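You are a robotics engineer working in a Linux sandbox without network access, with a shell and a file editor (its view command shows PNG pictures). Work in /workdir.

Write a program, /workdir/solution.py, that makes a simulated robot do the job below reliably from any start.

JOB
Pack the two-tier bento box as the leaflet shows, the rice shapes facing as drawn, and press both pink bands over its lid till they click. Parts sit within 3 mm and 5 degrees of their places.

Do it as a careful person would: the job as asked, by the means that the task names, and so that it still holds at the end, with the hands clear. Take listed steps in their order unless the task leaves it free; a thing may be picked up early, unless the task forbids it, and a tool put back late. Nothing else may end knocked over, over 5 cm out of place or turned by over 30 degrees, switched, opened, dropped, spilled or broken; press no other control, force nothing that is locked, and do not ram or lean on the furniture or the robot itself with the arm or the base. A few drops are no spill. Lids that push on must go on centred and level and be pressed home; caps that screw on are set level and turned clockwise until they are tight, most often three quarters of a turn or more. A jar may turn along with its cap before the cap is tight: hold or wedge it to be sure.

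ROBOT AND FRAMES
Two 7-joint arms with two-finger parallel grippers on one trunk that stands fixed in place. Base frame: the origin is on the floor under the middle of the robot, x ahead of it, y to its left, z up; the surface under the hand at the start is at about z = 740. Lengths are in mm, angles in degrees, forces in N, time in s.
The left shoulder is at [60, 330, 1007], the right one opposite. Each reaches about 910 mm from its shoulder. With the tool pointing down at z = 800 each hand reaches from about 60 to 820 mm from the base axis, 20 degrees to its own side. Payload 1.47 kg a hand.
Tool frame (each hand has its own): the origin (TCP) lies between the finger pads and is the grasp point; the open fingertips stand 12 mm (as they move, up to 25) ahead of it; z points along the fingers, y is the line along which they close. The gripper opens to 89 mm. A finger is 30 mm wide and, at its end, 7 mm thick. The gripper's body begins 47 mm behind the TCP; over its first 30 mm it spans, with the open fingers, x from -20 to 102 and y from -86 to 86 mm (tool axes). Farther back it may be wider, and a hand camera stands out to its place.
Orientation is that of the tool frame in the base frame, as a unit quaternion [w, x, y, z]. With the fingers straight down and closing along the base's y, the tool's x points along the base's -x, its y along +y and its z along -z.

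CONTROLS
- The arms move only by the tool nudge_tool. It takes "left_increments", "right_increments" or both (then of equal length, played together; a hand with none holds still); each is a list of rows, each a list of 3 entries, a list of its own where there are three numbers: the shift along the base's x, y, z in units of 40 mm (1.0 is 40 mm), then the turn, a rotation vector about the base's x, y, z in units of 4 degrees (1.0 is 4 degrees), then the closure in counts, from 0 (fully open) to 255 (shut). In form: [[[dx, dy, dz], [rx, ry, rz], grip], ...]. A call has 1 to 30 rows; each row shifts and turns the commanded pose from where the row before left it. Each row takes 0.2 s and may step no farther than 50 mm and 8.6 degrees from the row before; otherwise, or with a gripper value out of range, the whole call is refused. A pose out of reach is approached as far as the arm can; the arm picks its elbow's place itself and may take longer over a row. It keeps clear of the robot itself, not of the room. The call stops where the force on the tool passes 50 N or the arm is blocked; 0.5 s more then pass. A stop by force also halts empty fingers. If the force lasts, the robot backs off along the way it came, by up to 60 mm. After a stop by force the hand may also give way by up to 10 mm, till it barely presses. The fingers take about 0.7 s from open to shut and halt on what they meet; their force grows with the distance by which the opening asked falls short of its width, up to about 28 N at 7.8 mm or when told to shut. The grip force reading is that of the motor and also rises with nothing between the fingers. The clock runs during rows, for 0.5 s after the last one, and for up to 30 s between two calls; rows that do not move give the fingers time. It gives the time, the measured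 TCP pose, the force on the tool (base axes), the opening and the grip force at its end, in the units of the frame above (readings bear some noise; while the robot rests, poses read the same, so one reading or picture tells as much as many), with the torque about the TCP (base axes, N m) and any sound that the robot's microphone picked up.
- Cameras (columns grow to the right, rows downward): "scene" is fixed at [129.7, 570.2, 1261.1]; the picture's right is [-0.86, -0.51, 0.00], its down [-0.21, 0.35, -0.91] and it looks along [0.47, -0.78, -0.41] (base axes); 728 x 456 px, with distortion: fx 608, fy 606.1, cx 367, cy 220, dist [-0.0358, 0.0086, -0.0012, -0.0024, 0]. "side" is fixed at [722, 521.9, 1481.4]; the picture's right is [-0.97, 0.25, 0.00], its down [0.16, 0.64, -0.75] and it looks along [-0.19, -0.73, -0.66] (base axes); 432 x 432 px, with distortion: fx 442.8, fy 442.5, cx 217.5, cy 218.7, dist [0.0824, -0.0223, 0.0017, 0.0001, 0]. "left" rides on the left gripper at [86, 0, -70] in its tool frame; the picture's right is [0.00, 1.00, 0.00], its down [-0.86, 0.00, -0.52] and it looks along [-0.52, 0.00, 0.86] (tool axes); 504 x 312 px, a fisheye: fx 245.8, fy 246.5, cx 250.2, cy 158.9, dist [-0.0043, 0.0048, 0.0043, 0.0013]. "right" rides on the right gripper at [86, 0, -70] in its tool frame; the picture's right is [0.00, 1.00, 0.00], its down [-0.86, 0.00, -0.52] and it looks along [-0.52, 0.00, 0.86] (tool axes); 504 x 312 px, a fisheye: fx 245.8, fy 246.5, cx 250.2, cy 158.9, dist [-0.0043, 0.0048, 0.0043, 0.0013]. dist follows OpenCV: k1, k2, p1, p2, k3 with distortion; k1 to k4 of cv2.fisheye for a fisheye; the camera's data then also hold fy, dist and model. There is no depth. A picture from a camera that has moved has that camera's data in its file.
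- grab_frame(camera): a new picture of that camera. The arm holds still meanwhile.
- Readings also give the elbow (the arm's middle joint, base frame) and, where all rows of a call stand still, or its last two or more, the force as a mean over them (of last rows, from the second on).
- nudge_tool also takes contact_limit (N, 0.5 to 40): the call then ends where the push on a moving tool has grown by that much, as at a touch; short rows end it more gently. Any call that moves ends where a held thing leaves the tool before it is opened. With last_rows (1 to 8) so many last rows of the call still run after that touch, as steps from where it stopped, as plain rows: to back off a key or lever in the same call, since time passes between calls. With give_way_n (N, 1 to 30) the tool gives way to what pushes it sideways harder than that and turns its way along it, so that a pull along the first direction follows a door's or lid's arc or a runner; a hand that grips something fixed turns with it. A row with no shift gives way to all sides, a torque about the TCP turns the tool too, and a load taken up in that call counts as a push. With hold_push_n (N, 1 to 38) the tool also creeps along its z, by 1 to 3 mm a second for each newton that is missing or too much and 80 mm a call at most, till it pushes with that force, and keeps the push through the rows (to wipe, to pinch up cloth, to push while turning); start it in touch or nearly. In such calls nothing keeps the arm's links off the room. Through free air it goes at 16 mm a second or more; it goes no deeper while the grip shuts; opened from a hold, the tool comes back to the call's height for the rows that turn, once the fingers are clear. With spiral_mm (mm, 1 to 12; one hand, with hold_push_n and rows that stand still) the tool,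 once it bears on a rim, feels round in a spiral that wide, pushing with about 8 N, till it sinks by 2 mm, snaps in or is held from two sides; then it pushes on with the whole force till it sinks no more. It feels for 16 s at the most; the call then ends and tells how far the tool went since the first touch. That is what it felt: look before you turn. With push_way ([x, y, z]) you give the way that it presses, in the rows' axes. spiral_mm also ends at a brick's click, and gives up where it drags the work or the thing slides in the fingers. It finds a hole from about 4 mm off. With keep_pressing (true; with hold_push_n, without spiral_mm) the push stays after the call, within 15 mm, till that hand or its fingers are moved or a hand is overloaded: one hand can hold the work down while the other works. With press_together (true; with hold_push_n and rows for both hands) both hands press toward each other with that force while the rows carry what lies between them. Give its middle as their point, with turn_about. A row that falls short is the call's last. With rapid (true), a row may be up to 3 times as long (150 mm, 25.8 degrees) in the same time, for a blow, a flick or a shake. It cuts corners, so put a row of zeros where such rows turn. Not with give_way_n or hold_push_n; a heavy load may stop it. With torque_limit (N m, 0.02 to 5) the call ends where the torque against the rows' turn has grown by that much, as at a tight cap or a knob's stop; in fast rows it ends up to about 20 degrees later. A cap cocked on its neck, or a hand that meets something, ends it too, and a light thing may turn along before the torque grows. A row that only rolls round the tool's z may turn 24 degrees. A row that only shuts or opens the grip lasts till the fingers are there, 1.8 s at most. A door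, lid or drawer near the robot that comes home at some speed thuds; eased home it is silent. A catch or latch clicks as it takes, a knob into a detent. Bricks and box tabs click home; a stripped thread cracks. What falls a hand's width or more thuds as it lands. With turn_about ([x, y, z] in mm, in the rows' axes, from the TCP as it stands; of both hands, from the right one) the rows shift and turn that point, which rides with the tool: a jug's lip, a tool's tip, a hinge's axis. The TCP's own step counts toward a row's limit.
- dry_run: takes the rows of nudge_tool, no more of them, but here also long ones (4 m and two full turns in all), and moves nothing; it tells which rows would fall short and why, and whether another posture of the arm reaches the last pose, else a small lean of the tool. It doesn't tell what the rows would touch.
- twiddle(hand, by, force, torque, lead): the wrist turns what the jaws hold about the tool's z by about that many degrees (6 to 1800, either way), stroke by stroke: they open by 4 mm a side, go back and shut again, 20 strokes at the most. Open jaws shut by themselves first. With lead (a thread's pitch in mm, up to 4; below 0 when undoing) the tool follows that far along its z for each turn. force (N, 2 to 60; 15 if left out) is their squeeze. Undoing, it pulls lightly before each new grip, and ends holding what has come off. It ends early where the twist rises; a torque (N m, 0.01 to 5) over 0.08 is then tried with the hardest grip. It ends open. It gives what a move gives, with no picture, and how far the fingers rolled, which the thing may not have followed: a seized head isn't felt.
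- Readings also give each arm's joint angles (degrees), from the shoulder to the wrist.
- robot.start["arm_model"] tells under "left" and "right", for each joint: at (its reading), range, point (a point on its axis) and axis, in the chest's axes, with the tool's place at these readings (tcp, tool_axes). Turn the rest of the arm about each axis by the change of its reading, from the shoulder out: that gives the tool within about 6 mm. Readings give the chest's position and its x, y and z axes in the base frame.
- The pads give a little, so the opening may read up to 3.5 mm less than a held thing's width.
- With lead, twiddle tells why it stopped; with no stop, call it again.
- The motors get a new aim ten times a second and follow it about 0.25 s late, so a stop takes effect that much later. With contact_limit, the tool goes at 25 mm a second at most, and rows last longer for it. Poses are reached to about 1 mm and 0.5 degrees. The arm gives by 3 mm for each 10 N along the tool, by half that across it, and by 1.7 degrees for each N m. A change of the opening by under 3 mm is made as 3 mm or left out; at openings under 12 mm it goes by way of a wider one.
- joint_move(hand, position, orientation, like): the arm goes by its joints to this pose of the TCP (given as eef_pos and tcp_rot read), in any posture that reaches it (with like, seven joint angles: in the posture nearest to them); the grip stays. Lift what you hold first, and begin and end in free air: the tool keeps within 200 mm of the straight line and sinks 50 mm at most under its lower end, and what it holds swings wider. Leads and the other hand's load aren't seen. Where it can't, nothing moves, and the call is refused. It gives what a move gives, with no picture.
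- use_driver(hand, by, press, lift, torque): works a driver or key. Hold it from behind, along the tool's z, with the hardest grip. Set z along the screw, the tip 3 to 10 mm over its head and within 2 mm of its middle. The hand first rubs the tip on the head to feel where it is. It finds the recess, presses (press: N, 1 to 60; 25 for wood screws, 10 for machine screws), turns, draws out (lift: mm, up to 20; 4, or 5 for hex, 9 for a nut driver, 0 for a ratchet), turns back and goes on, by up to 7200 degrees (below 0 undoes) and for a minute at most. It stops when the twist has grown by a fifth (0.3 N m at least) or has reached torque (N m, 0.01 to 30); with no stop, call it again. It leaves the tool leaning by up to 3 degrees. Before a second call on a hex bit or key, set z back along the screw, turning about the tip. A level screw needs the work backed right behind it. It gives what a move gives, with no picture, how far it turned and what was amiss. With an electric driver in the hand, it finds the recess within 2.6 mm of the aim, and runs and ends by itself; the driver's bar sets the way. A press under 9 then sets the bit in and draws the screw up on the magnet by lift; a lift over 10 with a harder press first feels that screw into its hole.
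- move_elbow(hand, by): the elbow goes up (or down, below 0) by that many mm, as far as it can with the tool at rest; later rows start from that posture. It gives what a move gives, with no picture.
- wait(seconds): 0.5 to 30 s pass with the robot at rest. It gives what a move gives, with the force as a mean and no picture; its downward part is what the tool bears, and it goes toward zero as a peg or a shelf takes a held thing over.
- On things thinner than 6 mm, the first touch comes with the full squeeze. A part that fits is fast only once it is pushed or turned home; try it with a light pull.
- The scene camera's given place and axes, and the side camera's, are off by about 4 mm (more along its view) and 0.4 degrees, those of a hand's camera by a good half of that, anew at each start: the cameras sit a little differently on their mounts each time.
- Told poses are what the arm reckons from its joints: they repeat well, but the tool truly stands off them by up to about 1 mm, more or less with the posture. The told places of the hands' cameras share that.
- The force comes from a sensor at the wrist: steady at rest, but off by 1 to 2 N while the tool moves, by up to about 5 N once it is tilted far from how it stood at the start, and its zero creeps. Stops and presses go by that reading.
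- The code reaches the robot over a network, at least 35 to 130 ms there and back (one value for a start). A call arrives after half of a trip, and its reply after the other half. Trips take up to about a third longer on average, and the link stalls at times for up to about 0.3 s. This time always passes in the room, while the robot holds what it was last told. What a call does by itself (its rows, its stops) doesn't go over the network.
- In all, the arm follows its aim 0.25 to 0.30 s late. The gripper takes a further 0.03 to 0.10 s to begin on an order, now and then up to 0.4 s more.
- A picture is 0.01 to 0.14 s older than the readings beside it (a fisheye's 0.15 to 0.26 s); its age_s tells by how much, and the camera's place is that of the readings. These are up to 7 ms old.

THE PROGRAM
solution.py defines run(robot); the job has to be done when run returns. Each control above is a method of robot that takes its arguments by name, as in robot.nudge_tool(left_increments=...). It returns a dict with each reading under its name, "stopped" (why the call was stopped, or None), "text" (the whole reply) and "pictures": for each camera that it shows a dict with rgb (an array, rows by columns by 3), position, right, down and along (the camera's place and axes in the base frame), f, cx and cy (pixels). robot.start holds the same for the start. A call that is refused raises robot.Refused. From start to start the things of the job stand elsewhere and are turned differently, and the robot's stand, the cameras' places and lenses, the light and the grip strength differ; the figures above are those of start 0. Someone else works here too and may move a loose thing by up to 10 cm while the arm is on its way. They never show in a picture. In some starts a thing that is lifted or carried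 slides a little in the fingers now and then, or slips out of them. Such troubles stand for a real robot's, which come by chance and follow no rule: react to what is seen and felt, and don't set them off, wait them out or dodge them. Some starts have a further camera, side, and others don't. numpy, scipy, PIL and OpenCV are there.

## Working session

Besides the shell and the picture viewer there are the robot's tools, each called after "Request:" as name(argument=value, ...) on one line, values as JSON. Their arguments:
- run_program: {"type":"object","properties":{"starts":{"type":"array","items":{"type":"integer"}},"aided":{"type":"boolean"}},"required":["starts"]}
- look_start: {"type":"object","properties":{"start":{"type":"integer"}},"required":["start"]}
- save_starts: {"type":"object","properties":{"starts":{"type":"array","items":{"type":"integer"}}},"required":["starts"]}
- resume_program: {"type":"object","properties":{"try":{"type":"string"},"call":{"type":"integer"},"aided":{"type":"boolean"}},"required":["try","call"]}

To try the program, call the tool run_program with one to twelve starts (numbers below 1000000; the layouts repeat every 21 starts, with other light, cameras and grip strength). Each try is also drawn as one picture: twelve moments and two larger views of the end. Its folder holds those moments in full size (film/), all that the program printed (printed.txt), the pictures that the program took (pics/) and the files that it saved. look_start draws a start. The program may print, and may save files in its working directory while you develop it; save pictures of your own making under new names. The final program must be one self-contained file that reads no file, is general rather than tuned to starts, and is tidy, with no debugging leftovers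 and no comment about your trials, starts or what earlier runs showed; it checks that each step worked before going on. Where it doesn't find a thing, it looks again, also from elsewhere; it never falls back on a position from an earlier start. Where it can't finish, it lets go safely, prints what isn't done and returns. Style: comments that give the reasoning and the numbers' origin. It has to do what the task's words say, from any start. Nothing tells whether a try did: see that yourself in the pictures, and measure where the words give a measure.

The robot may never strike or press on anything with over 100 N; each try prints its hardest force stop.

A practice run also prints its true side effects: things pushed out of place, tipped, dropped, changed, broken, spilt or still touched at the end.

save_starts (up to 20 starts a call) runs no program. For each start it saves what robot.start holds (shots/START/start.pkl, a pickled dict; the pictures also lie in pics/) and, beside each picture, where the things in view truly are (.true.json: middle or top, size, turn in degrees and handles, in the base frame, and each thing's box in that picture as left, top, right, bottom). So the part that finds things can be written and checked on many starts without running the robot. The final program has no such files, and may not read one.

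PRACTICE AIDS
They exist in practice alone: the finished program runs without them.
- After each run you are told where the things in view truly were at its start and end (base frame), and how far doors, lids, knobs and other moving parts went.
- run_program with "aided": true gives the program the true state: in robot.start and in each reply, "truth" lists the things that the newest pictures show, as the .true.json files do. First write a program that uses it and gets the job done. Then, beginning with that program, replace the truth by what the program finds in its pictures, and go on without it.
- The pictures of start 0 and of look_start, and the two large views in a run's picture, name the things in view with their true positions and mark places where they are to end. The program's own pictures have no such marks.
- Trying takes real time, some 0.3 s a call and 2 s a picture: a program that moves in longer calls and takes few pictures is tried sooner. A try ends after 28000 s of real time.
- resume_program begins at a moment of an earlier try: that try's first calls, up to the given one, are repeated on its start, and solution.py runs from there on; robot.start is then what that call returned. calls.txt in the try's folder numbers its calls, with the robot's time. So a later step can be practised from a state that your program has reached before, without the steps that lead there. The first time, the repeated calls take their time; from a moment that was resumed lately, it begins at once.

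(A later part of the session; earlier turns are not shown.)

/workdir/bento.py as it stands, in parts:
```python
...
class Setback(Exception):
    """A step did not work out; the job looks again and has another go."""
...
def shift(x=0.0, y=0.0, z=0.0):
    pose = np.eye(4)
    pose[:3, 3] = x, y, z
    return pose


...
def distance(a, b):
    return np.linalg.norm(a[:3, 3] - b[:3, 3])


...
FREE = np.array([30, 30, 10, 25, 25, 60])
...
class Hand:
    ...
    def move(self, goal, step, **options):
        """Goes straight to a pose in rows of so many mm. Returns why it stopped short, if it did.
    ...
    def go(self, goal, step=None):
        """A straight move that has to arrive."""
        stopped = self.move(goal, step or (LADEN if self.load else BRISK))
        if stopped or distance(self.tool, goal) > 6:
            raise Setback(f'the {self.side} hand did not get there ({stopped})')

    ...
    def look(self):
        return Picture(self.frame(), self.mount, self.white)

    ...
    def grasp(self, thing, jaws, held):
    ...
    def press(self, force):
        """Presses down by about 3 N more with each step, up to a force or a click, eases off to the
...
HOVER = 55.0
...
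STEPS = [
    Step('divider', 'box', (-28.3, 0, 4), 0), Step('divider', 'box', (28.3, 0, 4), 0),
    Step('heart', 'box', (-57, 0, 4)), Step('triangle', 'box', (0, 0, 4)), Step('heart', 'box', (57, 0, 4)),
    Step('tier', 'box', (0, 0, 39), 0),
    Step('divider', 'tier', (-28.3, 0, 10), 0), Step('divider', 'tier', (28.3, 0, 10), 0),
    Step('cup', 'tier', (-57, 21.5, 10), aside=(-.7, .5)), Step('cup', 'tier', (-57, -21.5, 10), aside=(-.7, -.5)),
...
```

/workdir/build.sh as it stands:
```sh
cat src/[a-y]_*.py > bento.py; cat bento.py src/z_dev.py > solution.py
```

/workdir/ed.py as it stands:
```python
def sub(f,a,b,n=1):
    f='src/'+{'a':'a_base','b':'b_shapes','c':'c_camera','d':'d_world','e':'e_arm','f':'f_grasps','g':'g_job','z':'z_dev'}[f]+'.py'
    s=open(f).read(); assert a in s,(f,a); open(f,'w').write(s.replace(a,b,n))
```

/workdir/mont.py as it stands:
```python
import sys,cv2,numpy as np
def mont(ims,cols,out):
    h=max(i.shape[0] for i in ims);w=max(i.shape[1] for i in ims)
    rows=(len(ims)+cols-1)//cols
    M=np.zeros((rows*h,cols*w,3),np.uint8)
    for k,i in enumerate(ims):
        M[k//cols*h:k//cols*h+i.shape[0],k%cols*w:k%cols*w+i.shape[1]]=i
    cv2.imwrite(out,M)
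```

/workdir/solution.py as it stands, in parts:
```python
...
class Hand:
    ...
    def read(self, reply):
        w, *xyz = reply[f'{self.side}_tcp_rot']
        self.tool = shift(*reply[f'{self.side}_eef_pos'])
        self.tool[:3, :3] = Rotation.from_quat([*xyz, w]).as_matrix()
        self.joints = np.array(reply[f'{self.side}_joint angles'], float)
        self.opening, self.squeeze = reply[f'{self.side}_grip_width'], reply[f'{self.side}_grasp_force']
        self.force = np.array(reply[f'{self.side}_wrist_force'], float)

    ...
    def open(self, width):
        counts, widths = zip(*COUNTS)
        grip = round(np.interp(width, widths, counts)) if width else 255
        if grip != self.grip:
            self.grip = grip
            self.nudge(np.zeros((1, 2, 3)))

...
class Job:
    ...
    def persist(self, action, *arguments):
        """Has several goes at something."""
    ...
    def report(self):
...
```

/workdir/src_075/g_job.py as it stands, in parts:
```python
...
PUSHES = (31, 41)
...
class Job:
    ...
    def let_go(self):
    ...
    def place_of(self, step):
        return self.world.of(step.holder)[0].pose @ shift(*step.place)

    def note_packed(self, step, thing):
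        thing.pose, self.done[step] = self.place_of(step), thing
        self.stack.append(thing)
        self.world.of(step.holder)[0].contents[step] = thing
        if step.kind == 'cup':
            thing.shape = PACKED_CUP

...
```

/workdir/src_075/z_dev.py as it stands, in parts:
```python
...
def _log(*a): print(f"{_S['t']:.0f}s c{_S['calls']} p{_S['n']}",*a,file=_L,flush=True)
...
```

View /workdir/v/a.png

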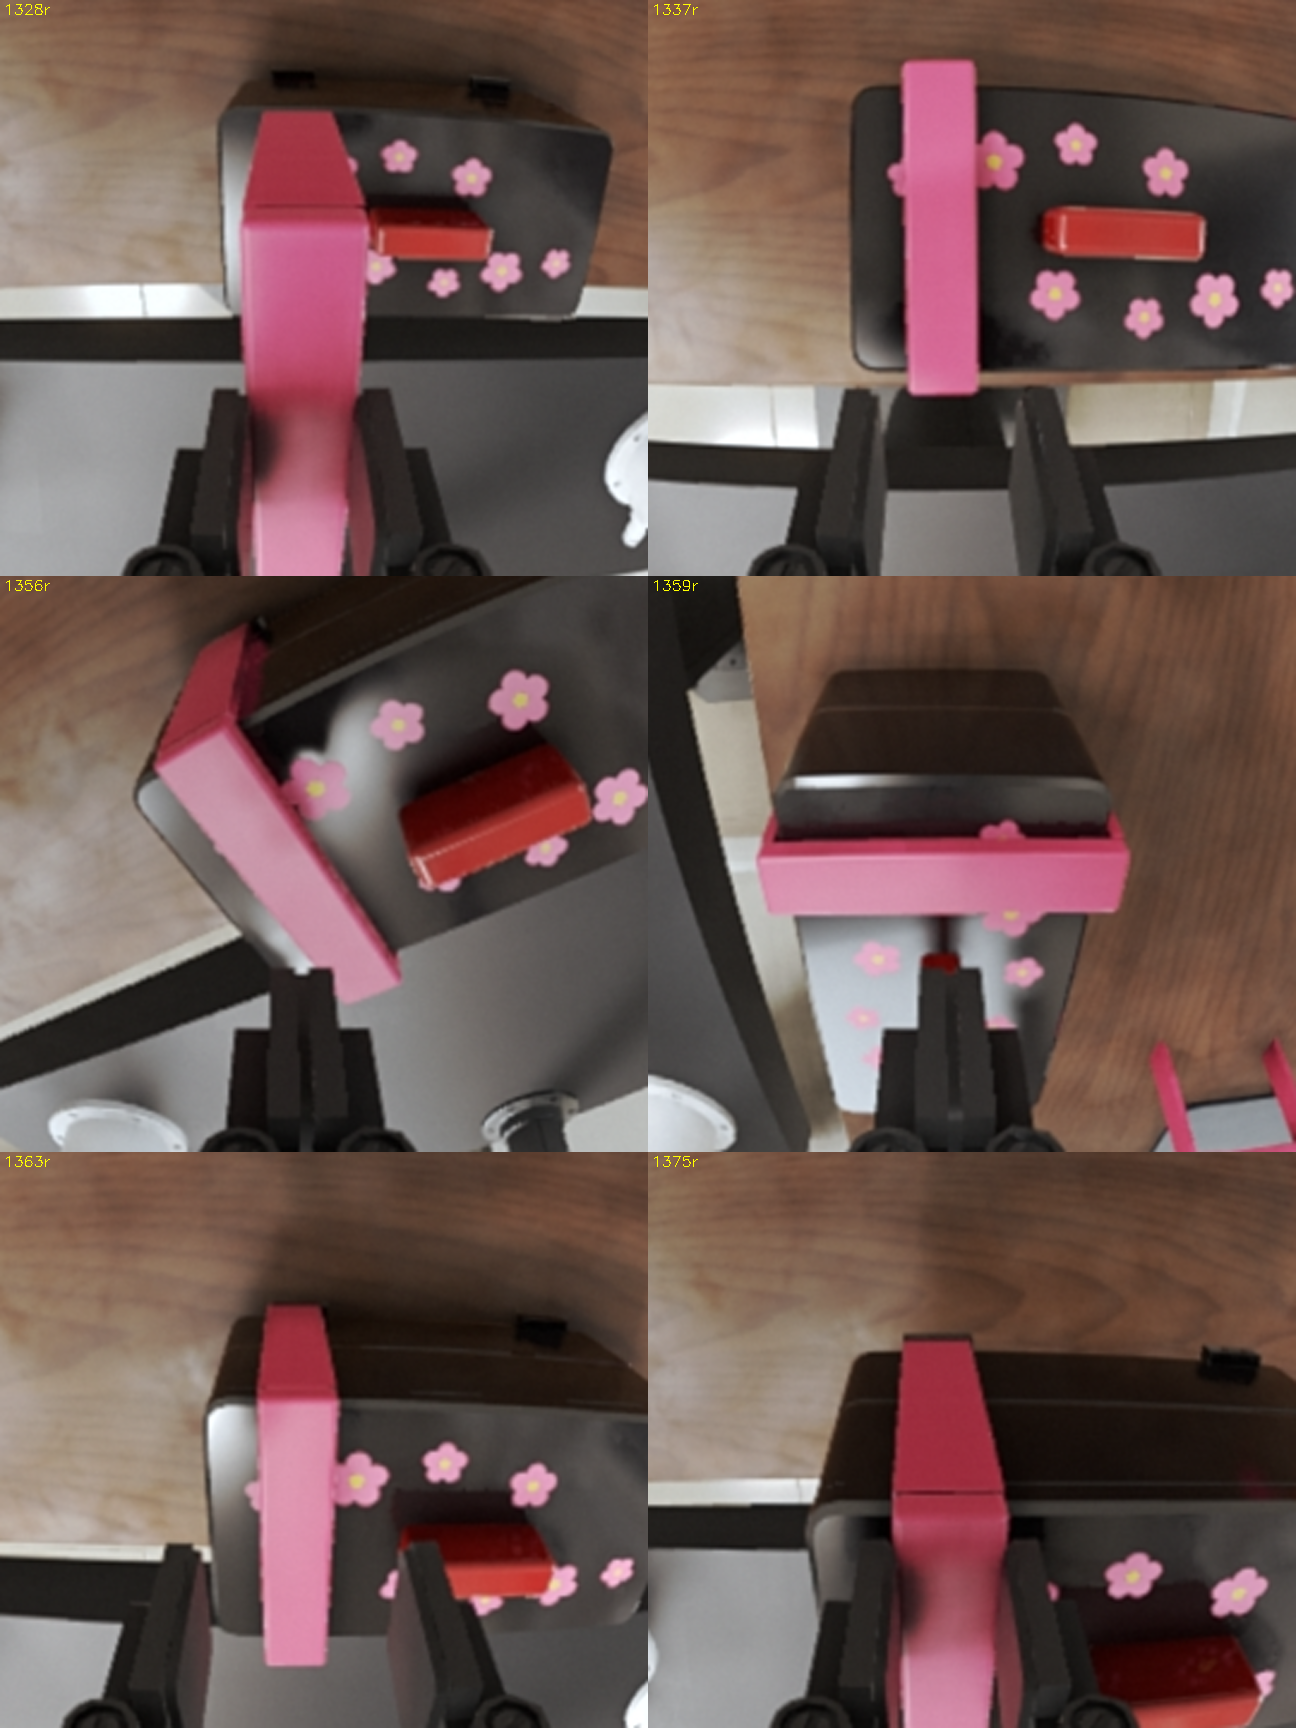

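```bash
cd /workdir; grep -n "clicked" src/*.py | grep -v z_dev | cut -c1-170; cat > p49.py <<'E'
from ed import sub
sub('e','''        # Whether it is held from within, and whether a catch was heard since it was gripped.
        self.spreads = self.clicked = False
''','''        # Whether it is held from within.
        self.spreads = False
''')
sub('e','''        self.clicked |= any(sound in str(reply.get('heard')) for sound in ('snap', 'click'))
        if self.load:''','''        self.listen(reply)
        if self.load:''')
sub('e','''    def call(self, control, **arguments):''','''    def listen(self, reply):
        self.world.clicked |= any(sound in str(reply.get('heard')) for sound in ('snap', 'click'))

    def call(self, control, **arguments):''')
sub('e','''        frame = self.robot.grab_frame(camera=self.side)['pictures'][self.side]
        return dict(frame, tool=self.tool, opening=self.opening)''','''        reply = self.robot.grab_frame(camera=self.side)
        self.listen(reply)
        return dict(reply['pictures'][self.side], tool=self.tool, opening=self.opening)''')
sub('e','''        self.gripped, self.clicked = self.opening, False
''','''        self.gripped = self.opening
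''')
sub('e','''        """Presses down by about 3 N more with each step, up to a force or a click, eases off to the
        level to which it has sunk, and returns whether it clicked. Under load the arm sags outward by a
        third of the way that it is told down, so each step makes up for that and steers back over the spot."""
        start, (*spot, level), self.clicked = self.aim, self.tool[:3, 3], False
''','''        """Presses down by about 3 N more with each step, up to a force or a click, and eases off to the
        level to which it has sunk. Under load the arm sags outward by a third of the way that it is
        told down, so each step makes up for that and steers back over the spot."""
        start, (*spot, level) = self.aim, self.tool[:3, 3]
''')
sub('e','''            if self.clicked or self.force[2] > force:
                break
        self.move(shift(z=self.tool[2, 3] - level) @ start, 5)
        return self.clicked
''','''            if self.world.clicked or self.force[2] > force:
                break
        self.move(shift(z=self.tool[2, 3] - level) @ start, 5)
''')
sub('g','''        hand.grasp(thing, jaws, plan.held)
        hand.go(shift(z=10) @ hand.aim, 5)
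''','''        hand.grasp(thing, jaws, plan.held)
        if thing.kind == 'band':
            self.check_loose(unladen)
        hand.go(shift(z=10) @ hand.aim, 5)
''')
sub('g','''        picture = hand.look()
        freedom = FREE''','''        picture, unladen = hand.look(), hand.force[2]
        freedom = FREE''')
sub('g','''    def check_load(self):
''','''    def check_loose(self, unladen):
        """A band that is to come off the box again may have latched after all, even as the jaws shut,
        and would lift the whole box. If no click tells, a light pull does: it then takes over 1 N
        more than the wrist read unladen."""
        hand, band, start = self.hand, self.hand.load, self.hand.aim
        step = next(step for step in STEPS if step not in self.done)
        if step.kind != 'band' or distance(band.pose, self.place_of(step)) > 10:
            return
        if not self.world.clicked:
            hand.move(shift(z=4) @ start, 1)
            hand.call('wait', seconds=1)
            self.world.clicked |= bool(unladen - hand.force[2] > 1)
        if self.world.clicked:
            hand.move(start, 1, contact_limit=8)
            self.note_packed(step, band)
            self.let_go()
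            raise Setback('the band is fast already')

    def check_load(self):
''')
sub('g','''            raise Setback(f'the {thing.kind} has slipped out')
''','''            raise Setback(f'the {thing.kind} has slipped out')
        # The robot also tells of a loss where a thing has only slid in the jaws.
        if thing:
            del thing.traces[:-1]
''')
sub('g','''            if hand.clicked:
                break
            hand.move(shift(z=4)''','''            if self.world.clicked:
                break
            hand.move(shift(z=4)''')
sub('g','''            if not hand.clicked:
                hand.press(force)
        return hand.clicked
''','''            if not self.world.clicked:
                hand.press(force)
        return self.world.clicked
''')
sub('g','''            thing.unseated = hand.tool[2, 3] - tool[2, 3] > 3 or thing.kind == 'band' and not hand.press(PUSHES[-1])
            hand.go(shift(z=HOVER) @ tool)
            if thing.unseated:
                break
        return not thing.unseated
''','''            thing.unseated = hand.tool[2, 3] - tool[2, 3] > 3
            if thing.kind == 'band' and not thing.unseated:
                hand.press(PUSHES[-1])
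            hand.go(shift(z=HOVER) @ tool)
            # The click may only come as the fingers leave.
            thing.unseated |= thing.kind == 'band' and not self.world.clicked
            if thing.unseated:
                break
        return not thing.unseated
''')
sub('g',"clicked = step.kind == 'band' and self.plan.hand.clicked","clicked = step.kind == 'band' and self.world.clicked")
sub('g','''        for i, step in enumerate(STEPS):
            # The fingers''','''        for i, step in enumerate(STEPS):
            self.world.clicked = False
            # The fingers''')
sub('z',"h.clicked","h.world.clicked")
E
python p49.py; grep -n -A22 "^class World" src/d_world.py; sed -n '/def latch/,/return self.world.clicked/p' src/g_job.py
```

```text
src/e_arm.py:111:        self.spreads = self.clicked = False
src/e_arm.py:132:        self.clicked |= any(sound in str(reply.get('heard')) for sound in ('snap', 'click'))
src/e_arm.py:219:        self.gripped, self.clicked = self.opening, False
src/e_arm.py:239:        level to which it has sunk, and returns whether it clicked. Under load the arm sags outward by a
src/e_arm.py:241:        start, (*spot, level), self.clicked = self.aim, self.tool[:3, 3], False
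src/e_arm.py:247:            if self.clicked or self.force[2] > force:
src/e_arm.py:250:        return self.clicked
src/g_job.py:519:            if hand.clicked:
src/g_job.py:524:            if not hand.clicked:
src/g_job.py:526:        return hand.clicked
src/g_job.py:681:            clicked = step.kind == 'band' and self.plan.hand.clicked
src/g_job.py:682:            if clicked or near and (not thing.unseated or self.press_home(thing)):
src/g_job.py:728:            print(f'Packed, and both bands clicked. No part measures over {off:.1f} mm or {turned:.1f} degrees off.')
89:class World:
90-    def __init__(self):
91-        self.reset()
92-
93-    def reset(self):
94-        # Until the table has been surveyed, the hands keep well over it and well off the wall.
95-        self.wall, self.floor, self.left = -460.0, TABLE + 140, -np.inf
96-        self.things, self.sill = [Thing('leaflets', shift(850, -600, TABLE))], Thing('sill', shift(y=self.wall))
97-        self.plungers = []
98-
99-    def of(self, *kinds):
100-        return [thing for thing in self.things if thing.kind in kinds]
101-
102-    @contextmanager
103-    def without(self, things):
104-        everything, self.things = self.things, [thing for thing in self.things if thing not in things]
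105-        try:
106-            yield
107-        finally:
108-            self.things = everything
109-
110-    def area(self):
111-        """Where things are searched for. Once the kit is known, that is wherever a part may roll."""
    def latch(self, lid):
        """Presses the band in the jaws till it clicks, and returns whether it did. It misses its catches
        from 2 mm aside, so it is also tried to either side. The arm's sag takes its feet about 1 mm
        away from the shoulder."""
        hand, start, along = self.hand, self.hand.aim, lid.pose[:2, 0]
        along = along * np.sign(along @ (SHOULDER[hand.side] - lid.middle)[:2])
        for force, by in itertools.product(PUSHES, (.8, 3, -1.5)):
            if self.world.clicked:
                break
            hand.move(shift(z=4) @ hand.aim, 2)
            hand.move(shift(*by * along, 4) @ start, 1)
            hand.move(shift(*by * along, -4) @ start, 4, contact_limit=5)
            if not self.world.clicked:
                hand.press(force)
        return self.world.clicked
```

```bash
cd /workdir; cat > p50.py <<'E'
from ed import sub
sub('d','''        self.plungers = []

''','''        self.plungers = []
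        # Whether a catch has been heard in the present step of the job.
        self.clicked = False

''')
E
python p50.py; sh build.sh; cat >> solution.py <<'E'

def _run(robot):
    STEPS[:]=[s for s in STEPS if s.kind in('tier','lid','band')]
    j=Job(robot);j.persist(j.survey);j.persist(j.bring_box)
    for s in STEPS[:2]: j.persist(j.pack,s)
    ol,op,oc=j.latch,j.press_home,j.check_loose
    def cl(u):
        c=j.hand.call
        def w(n,**k):
            r=c(n,**k);_log('   PULL',n,round(u,2),j.hand.force,j.hand.tool[:3,3],j.world.clicked);return r
        j.hand.call=w
        try: oc(u)
        finally: del j.hand.call
    j.check_loose=cl
    def deaf(l):
        ol(l);j.world.clicked=False;return False
    la=iter([lambda l:False,deaf,lambda l:False]);ph=iter([lambda t:False])
    j.latch=lambda l:next(la,ol)(l);j.press_home=lambda t:next(ph,op)(t)
    for s in STEPS[2:]:
        j.world.clicked=False;j.persist(j.pack,s)
    j.persist(j.finish);j.report()
E
python -c "import ast;ast.parse(open('solution.py').read())"
```

```text
(no output)
```

Request:
run_program(starts=[1002,161], aided=true)

```text
start 1002: the program ran to its end; ended at 584 s after 393 calls; force stops 0; side effects: none; picture: runs/076_start1002/film.png
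truly, at the start (base frame, mm): bento box middle [672.0, -157.0, 763.0], turned -94.0 degrees; upper bento tier middle [476.0, 41.0, 766.0], turned -61.0 degrees; bento lid middle [798.0, -147.0, 760.0], turned -91.0 degrees; green divider middle [649.0, 144.0, 764.0], turned -79.0 degrees; green divider middle [657.0, 105.0, 764.0], turned -79.0 degrees; green divider middle [664.0, 66.0, 764.0], turned -79.0 degrees; green divider middle [672.0, 26.0, 764.0], turned -79.0 degrees; heart onigiri middle [581.0, -299.0, 759.0], turned 9.0 degrees; heart onigiri middle [530.0, -504.0, 758.0], turned -3.0 degrees; triangle onigiri middle [437.0, -133.0, 753.0], turned 55.0 degrees; orange food cup middle [474.0, -300.0, 750.0], turned 74.0 degrees; omelette roll middle [399.0, -247.0, 753.0], turned -16.0 degrees; orange food cup middle [682.0, -322.0, 759.0], turned -26.0 degrees; omelette roll middle [722.0, -413.0, 762.0], turned 106.0 degrees; cherry tomato middle [639.0, -516.0, 752.0], turned -33.0 degrees; meatball middle [851.0, -492.0, 753.0], turned 61.0 degrees
truly, at the end (base frame, mm): bento box middle [302.0, -47.0, 762.0], turned -91.0 degrees; upper bento tier middle [302.0, -47.0, 804.0], turned 89.0 degrees; bento lid middle [302.0, -47.0, 843.0], turned 89.0 degrees; green divider middle [649.0, 144.0, 764.0], turned -79.0 degrees; green divider middle [657.0, 105.0, 764.0], turned -79.0 degrees; green divider middle [664.0, 66.0, 764.0], turned -79.0 degrees; green divider middle [672.0, 26.0, 764.0], turned -79.0 degrees; heart onigiri middle [581.0, -299.0, 759.0], turned 9.0 degrees; heart onigiri middle [530.0, -504.0, 758.0], turned -3.0 degrees; triangle onigiri middle [437.0, -133.0, 753.0], turned 55.0 degrees; orange food cup middle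 [474.0, -300.0, 750.0], turned 74.0 degrees; omelette roll middle [399.0, -247.0, 753.0], turned -16.0 degrees; orange food cup middle [682.0, -322.0, 759.0], turned -26.0 degrees; omelette roll middle [722.0, -413.0, 762.0], turned 106.0 degrees; cherry tomato middle [639.0, -516.0, 752.0], turned -33.0 degrees; meatball middle [851.0, -492.0, 753.0], turned 61.0 degrees
Packed, and both bands clicked. No part measures over 0.6 mm or 0.2 degrees off.
end 584s calls 393 pics 57 real 438

start 161: the program ran to its end; ended at 475 s after 339 calls; force stops 0; side effects: none; picture: runs/076_start161/film.png
truly, at the start (base frame, mm): bento box middle [674.0, -228.0, 763.0], turned -90.0 degrees; upper bento tier middle [766.0, 6.0, 766.0], turned 100.0 degrees; bento lid middle [798.0, -209.0, 760.0], turned -89.0 degrees; green divider middle [556.0, 33.0, 764.0], turned -54.0 degrees; green divider middle [580.0, 1.0, 764.0], turned -54.0 degrees; green divider middle [604.0, -32.0, 764.0], turned -54.0 degrees; green divider middle [627.0, -64.0, 764.0], turned -54.0 degrees; heart onigiri middle [414.0, -328.0, 753.0], turned 126.0 degrees; heart onigiri middle [484.0, -492.0, 756.0], turned -128.0 degrees; triangle onigiri middle [535.0, -414.0, 762.0], turned 65.0 degrees; orange food cup middle [629.0, -389.0, 759.0], turned -90.0 degrees; omelette roll middle [655.0, -469.0, 762.0], turned 42.0 degrees; orange food cup middle [720.0, -351.0, 756.0], turned 125.0 degrees; omelette roll middle [718.0, -497.0, 762.0], turned 87.0 degrees; cherry tomato middle [837.0, -542.0, 752.0], turned -150.0 degrees; meatball middle [728.0, -570.0, 752.0], turned 50.0 degrees
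truly, at the end (base frame, mm): bento box middle [342.0, -35.0, 762.0], turned -90.0 degrees; upper bento tier middle [342.0, -35.0, 804.0], turned 90.0 degrees; bento lid middle [342.0, -36.0, 843.0], turned 90.0 degrees; green divider middle [556.0, 33.0, 764.0], turned -54.0 degrees; green divider middle [580.0, 1.0, 764.0], turned -54.0 degrees; green divider middle [604.0, -32.0, 764.0], turned -54.0 degrees; green divider middle [627.0, -64.0, 764.0], turned -54.0 degrees; heart onigiri middle [414.0, -328.0, 753.0], turned 126.0 degrees; heart onigiri middle [484.0, -492.0, 756.0], turned -128.0 degrees; triangle onigiri middle [535.0, -414.0, 762.0], turned 65.0 degrees; orange food cup middle [629.0, -389.0, 759.0], turned -90.0 degrees; omelette roll middle [655.0, -469.0, 762.0], turned 42.0 degrees; orange food cup middle [720.0, -351.0, 756.0], turned 125.0 degrees; omelette roll middle [718.0, -497.0, 762.0], turned 87.0 degrees; cherry tomato middle [837.0, -542.0, 752.0], turned -150.0 degrees; meatball middle [728.0, -570.0, 752.0], turned 50.0 degrees
Packed, and both bands clicked. No part measures over 0.8 mm or 0.4 degrees off.
end 474s calls 339 pics 45 real 375
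```

```bash
cd /workdir; for s in 1002 161; do sed -n '/== band/,$p' runs/076_start$s/log.txt | grep -v -E "locate|hover|  load|take|point" | cut -c1-175 | sed 's/nudge_tool stopped in row/stop/'; echo; done
```

```text
346s c220 p38 == band (-56, 0, -74)
363s c234 p41   grip 22.1 28.3 [-0.3  0.3  0. ]
378s c244 p42   stack  301.4,-47.2,824.0 y-91.5 t0.0 m0.07 e0.17 w0.05 | true [301.0, -48.0, 844.0] y89.0 t0 err [ 0.4  0.8 -0.5] dy-0.5
388s c248 p42   release 303.5,8.7,748.6 y88.6 t0.1 [-0.2  0.1  0.5] 28.2
391s c250 p42   weak 28 28.0 0.1
396s c255 p43   stack  302.4,-47.8,824.0 y-91.4 t0.0 m0.03 e0.11 w0.02 | true [302.0, -48.0, 843.0] y89.0 t0 err [0.4 0.2 0.5] dy-0.4
396s c255 p43   RESULT band [0.6 0. ] -0.6,0.0,0.0 y0.0 t0.0 m0.45 e0.64 w0.42 
416s c271 p46   grip 22.1 28.0 [-0.6  0.2 -0.5]
417s c272 p46    PULL nudge_tool -0.3 [-0.7  0.3 -0.8] [331.4   8.1 873.6] False
419s c273 p46    PULL wait -0.3 [-0.5  0.1 -0.8] [331.5   8.1 873.5] False
429s c281 p47   stack  302.4,-47.2,824.0 y-91.2 t0.0 m0.06 e0.20 w0.03 | true [302.0, -48.0, 843.0] y89.0 t0 err [0.4 0.8 0.5] dy-0.2
442s c288 p47    .. stop 3 (right hand): touch  [([331.8, 7.3, 869.7], [-0.4, 0.0, 0.1])]
448s c295 p47    .. nudge_tool  snap [([331.6, 6.8, 868.1], [2.6, -1.7, 23.4])]
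450s c296 p47   PRESS True [ 0.5  0.1 -0.2][-0. -0.  8.] [ 0.7  0.3 -0.4][ 0. -2. 16.] [ 1.3 -0.2 -1.1][ 2. -1. 21.] [ 0.5 -0.2 -1.4][ 0.  0. -1.] [-0.2 -0.5 -1.6][ 3. -2. 23.
450s c296 p47   release 305.2,8.2,747.9 y-91.4 t0.5 [ 0.2  0.  -0.6] 27.7
452s c298 p47   weak 28 28.0 0.1
457s c303 p48   stack  301.8,-47.8,824.0 y-91.6 t0.0 m0.04 e0.13 w0.03 | true [302.0, -48.0, 843.0] y89.0 t0 err [-0.2  0.2  0.5] dy-0.6
457s c303 p48   RESULT band [0.  0.3] 0.0,-0.0,0.0 y0.3 t0.0 m0.47 e0.67 w0.46 
464s c306 p48    .. stop 15 (right hand): touch  [([303.5, 8.3, 872.8], [-0.8, -0.3, 0.4])]
475s c317 p48   PRESS False [ 0.  -0.1 -0.1][-2. -1.  9.] [ 0.  -0.2 -0.1][-2. -2. 16.] [ 0.  -0.1 -0.2][-3. -6. 26.] [ 0.  -0.1 -0.2][-2. -7. 34.] [ 0.   0.  -0.2][-4. -8. 43
476s c318 p48  FEEL band False 
496s c334 p51   grip 22.1 28.0 [-0.4  0.4  0. ]
498s c335 p51    PULL nudge_tool -0.2 [-0.6  0.  -4.1] [275.2   8.7 872.4] False
499s c336 p51    PULL wait -0.2 [-0.6  0.1 -4. ] [275.2   8.8 872.4] False
501s c337 p51    PULL nudge_tool -0.2 [-1.  -0.1 -1.9] [275.3   9.5 869.3] True
501s c337 p51   release 303.4,8.4,749.2 y-91.7 t0.3 [-1.  -0.1 -1.9] 27.4
502s c338 p51    PULL nudge_tool -0.2 [-0.7  0.1 -0.6] [275.3   9.6 869.4] True
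503s c339 p51    PULL wait -0.2 [-0.8  0.  -0.7] [275.3   9.5 869.3] True
503s c339 p51   weak 28 28.0 0.1
505s c340 p51    PULL nudge_tool -0.2 [-0.9  0.  -0.2] [275.1   9.8 884.8] True
506s c341 p51    PULL nudge_tool -0.2 [-0.5  0.1 -0.4] [275.3   9.1 924.8] True
506s c341 p51  SETBACK the band is fast already m0.39 e0.56 w0.41
508s c343 p51 == band (-56, 0, -74)
510s c346 p52   stack  301.5,-46.8,824.0 y-91.5 t0.0 m0.03 e0.12 w0.02 | true [301.0, -47.0, 843.0] y89.0 t0 err [0.5 0.2 0.5] dy-0.5
510s c346 p52   RESULT band [0.1 0.1] -0.1,0.0,0.0 y-0.1 t0.0 m0.46 e0.66 w0.48 
510s c346 p52 == band (56, 0, -74)
533s c363 p55   grip 22.1 27.8 [-0.5  0.1 -0.1]
547s c371 p56   stack  301.3,-47.1,824.0 y-90.1 t0.0 m0.08 e0.21 w0.05 | true [301.0, -47.0, 843.0] y89.0 t0 err [ 0.3 -0.1  0.5] dy0.9
557s c375 p56    .. stop 1 (right hand): touch  [([302.1, -103.3, 868.9], [-0.6, 0.0, 0.2])]
557s c375 p56   release 301.4,-103.8,749.0 y89.7 t0.3 [-0.6  0.   0.2] 28.0
560s c377 p56   weak 28 28.0 0.2
565s c382 p57   stack  302.0,-46.7,824.0 y-90.4 t0.0 m0.02 e0.07 w0.02 | true [302.0, -47.0, 843.0] y89.0 t0 err [-0.   0.3  0.5] dy0.6
565s c382 p57   RESULT band [0.6 0.2] 0.6,-0.0,0.0 y0.2 t0.0 m0.46 e0.70 w0.59 
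572s c385 p57    .. stop 15 (right hand): touch  [([301.6, -103.4, 873.8], [-0.8, 0.2, 0.5])]
576s c389 p57    .. nudge_tool  snap [([301.8, -103.2, 872.5], [-0.8, -0.1, 16.4])]
577s c390 p57   PRESS True [ 0.5  0.3 -0.3][-1. -1.  9.] [ 0.2  0.2 -1.3][-1. -0. 16.] [ 0.2  0.2 -1.3][-1. -0. 16.] [ 0.4  0.  -1.2][-1. -0.  0.]
578s c391 p57  FEEL band True 

256s c171 p26 == band (-56, 0, -74)
272s c185 p29   grip 22.1 27.8 [ 0.4  0.  -0.6]
284s c193 p30   stack  341.2,-34.8,824.0 y-90.9 t0.0 m0.05 e0.12 w0.02 | true [341.0, -35.0, 844.0] y90.0 t0 err [ 0.2  0.2 -0.5] dy-0.9
294s c197 p30    .. stop 1 (right hand): touch  [([342.1, 20.8, 868.7], [0.0, 0.1, -1.0])]
294s c197 p30   release 342.3,21.0,748.8 y89.0 t0.2 [ 0.   0.1 -1. ] 27.9
296s c199 p30   weak 28 27.9 0.0
301s c204 p31   stack  341.8,-35.5,824.0 y-91.6 t0.0 m0.06 e0.15 w0.04 | true [341.0, -36.0, 844.0] y89.0 t0 err [ 0.8  0.5 -0.5] dy-0.6
301s c204 p31   RESULT band [0.6 0.8] -0.6,0.0,0.0 y0.8 t0.0 m0.45 e0.64 w0.34 
317s c218 p34   grip 22.1 27.7 [ 0.   0.  -0.5]
319s c219 p34    PULL nudge_tool -0.8 [ 0.  0. -1.] [314.4  21.  874. ] False
321s c220 p34    PULL wait -0.8 [-0.1  0.  -1.1] [314.4  21.1 873.9] False
330s c228 p35   stack  341.3,-35.2,824.0 y-90.9 t0.0 m0.04 e0.13 w0.01 | true [341.0, -36.0, 844.0] y89.0 t0 err [ 0.3  0.8 -0.5] dy0.1
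343s c235 p35    .. stop 3 (right hand): touch  [([314.3, 21.0, 870.1], [0.0, -0.1, -0.1])]
348s c242 p35    .. nudge_tool  snap [([314.1, 21.7, 868.5], [-6.7, -2.0, 26.8])]
350s c243 p35   PRESS True [-0.2 -0.1 -0.3][-2. -1.  8.] [-0.6 -0.2 -0.9][-4. -1. 16.] [-1.   0.6 -1.2][-5. -1. 23.] [-0.1 -0.5 -1.8][-0.  1. -1.] [-0.2  0.7 -1.6][-7. -2. 27.
350s c243 p35   release 342.9,20.9,748.3 y-91.0 t0.5 [-0.1  0.9 -0.7] 28.0
352s c245 p35   weak 28 27.9 0.1
356s c250 p36   stack  341.7,-36.8,824.0 y-91.0 t0.0 m0.06 e0.15 w0.02 | true [341.0, -37.0, 843.0] y90.0 t0 err [0.7 0.2 0.5] dy-1.0
356s c250 p36   RESULT band [0.9 0. ] -0.9,-0.0,0.0 y0.0 t0.0 m0.46 e0.65 w0.41 
363s c253 p36    .. stop 15 (right hand): touch  [([342.5, 19.7, 873.4], [0.2, 0.0, 0.6])]
373s c264 p36   PRESS False [ 0.   0.1 -0.1][-2. -2.  9.] [ 0.   0.  -0.1][-2. -3. 17.] [-0.1  0.  -0.2][-2. -4. 24.] [ 0.  -0.1 -0.2][-4. -5. 33.] [ 0.   0.  -0.2][-5. -7. 42
374s c265 p36  FEEL band False 
390s c279 p39   grip 22.1 27.7 [-0.2 -0.4 -0.6]
392s c280 p39    PULL nudge_tool -0.5 [ 0.1 -0.5 -4.2] [315.4  21.1 871.9] False
393s c281 p39    PULL wait -0.5 [ 0.1 -0.4 -4.4] [315.4  21.2 872. ] False
395s c282 p39    PULL nudge_tool -0.5 [-0.4 -0.1 -1.1] [315.5  21.8 869.9] True
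395s c282 p39   release 343.2,21.4,749.7 y-90.9 t0.1 [-0.4 -0.1 -1.1] 28.0
396s c283 p39    PULL nudge_tool -0.5 [-0.2  0.  -0.5] [315.6  21.8 870. ] True
397s c284 p39    PULL wait -0.5 [-0.1 -0.1 -0.4] [315.5  21.8 869.9] True
397s c284 p39   weak 28 27.9 0.2
398s c285 p39    PULL nudge_tool -0.5 [ 0.1 -0.2 -0.5] [315.5  21.8 885.1] True
399s c286 p39    PULL nudge_tool -0.5 [ 0.1 -0.2 -0.6] [315.4  21.8 924.2] True
399s c286 p39  SETBACK the band is fast already m0.47 e0.69 w0.65
401s c288 p39 == band (-56, 0, -74)
404s c291 p40   stack  342.3,-35.5,824.0 y-91.5 t0.0 m0.05 e0.15 w0.03 | true [342.0, -36.0, 843.0] y89.0 t0 err [0.3 0.5 0.5] dy-0.5
404s c291 p40   RESULT band [0.8 0.4] -0.8,-0.0,-0.0 y0.4 t0.0 m0.49 e0.68 w0.41 
404s c291 p40 == band (56, 0, -74)
424s c308 p43   grip 22.1 28.3 [-0.1  0.   0.1]
438s c316 p44   stack  342.0,-35.3,824.0 y-89.6 t0.0 m0.06 e0.16 w0.04 | true [342.0, -36.0, 843.0] y89.0 t0 err [0.  0.7 0.5] dy1.4
448s c320 p44    .. stop 1 (right hand): touch  [([341.3, -91.0, 869.2], [-0.1, -0.2, 0.1])]
448s c320 p44   release 342.7,-91.0,749.2 y90.1 t0.2 [-0.1 -0.2  0.1] 27.7
450s c322 p44   weak 28 27.9 0.2
456s c327 p45   stack  342.0,-34.8,824.0 y-90.0 t0.0 m0.02 e0.08 w0.03 | true [342.0, -36.0, 843.0] y89.0 t0 err [-0.   1.2  0.5] dy1.0
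456s c327 p45   RESULT band [0.4 0.1] 0.4,0.0,0.0 y0.1 t0.0 m0.45 e0.65 w0.41 
462s c330 p45    .. stop 15 (right hand): touch  [([341.9, -90.9, 874.4], [0.1, -0.3, 0.1])]
466s c335 p45    .. nudge_tool  snap [([341.8, -91.0, 873.1], [0.3, -0.6, 17.7])]
468s c336 p45   PRESS True [ 0.1  0.1 -0.2][-0. -1.  8.] [ 0.6  0.5 -0.3][-1. -2. 17.] [-0.1 -0.2 -1.2][1. 1. 1.] [-0.1 -0.1 -1.3][ 0. -1. 18.] [-0.1 -0.2 -1.2][1. 1. 1.]
469s c337 p45  FEEL band True 
```

```bash
cd /workdir; cat > p51.py <<'E'
from ed import sub
sub('g','''and would lift the whole box. If no click tells, a light pull does: it then takes over 1 N
        more than the wrist read unladen."""''','''and would lift the whole box. If no click tells, a light pull does: it takes 0.5 N more than the
        wrist read unladen if the band is loose, and 4 N if it is fast."""''')
sub('g',"bool(unladen - hand.force[2] > 1)","bool(unladen - hand.force[2] > 2)")
sub('g',"Packed, and both bands clicked.","Packed, and both bands latched.")
E
python p51.py; sh build.sh; cp bento.py solution.py; rm -rf src_077; cp -r src src_077; awk 'length>120' solution.py; grep -n -E "hand\.clicked|self\.clicked" solution.py; python -c "import solution"; grep -n -E "open\(.*['\"]|pickle|_log" solution.py | head; diff solution_keep.py solution.py | grep -c '^[<>]'
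```

```text
770:        self.clicked = False
71
```

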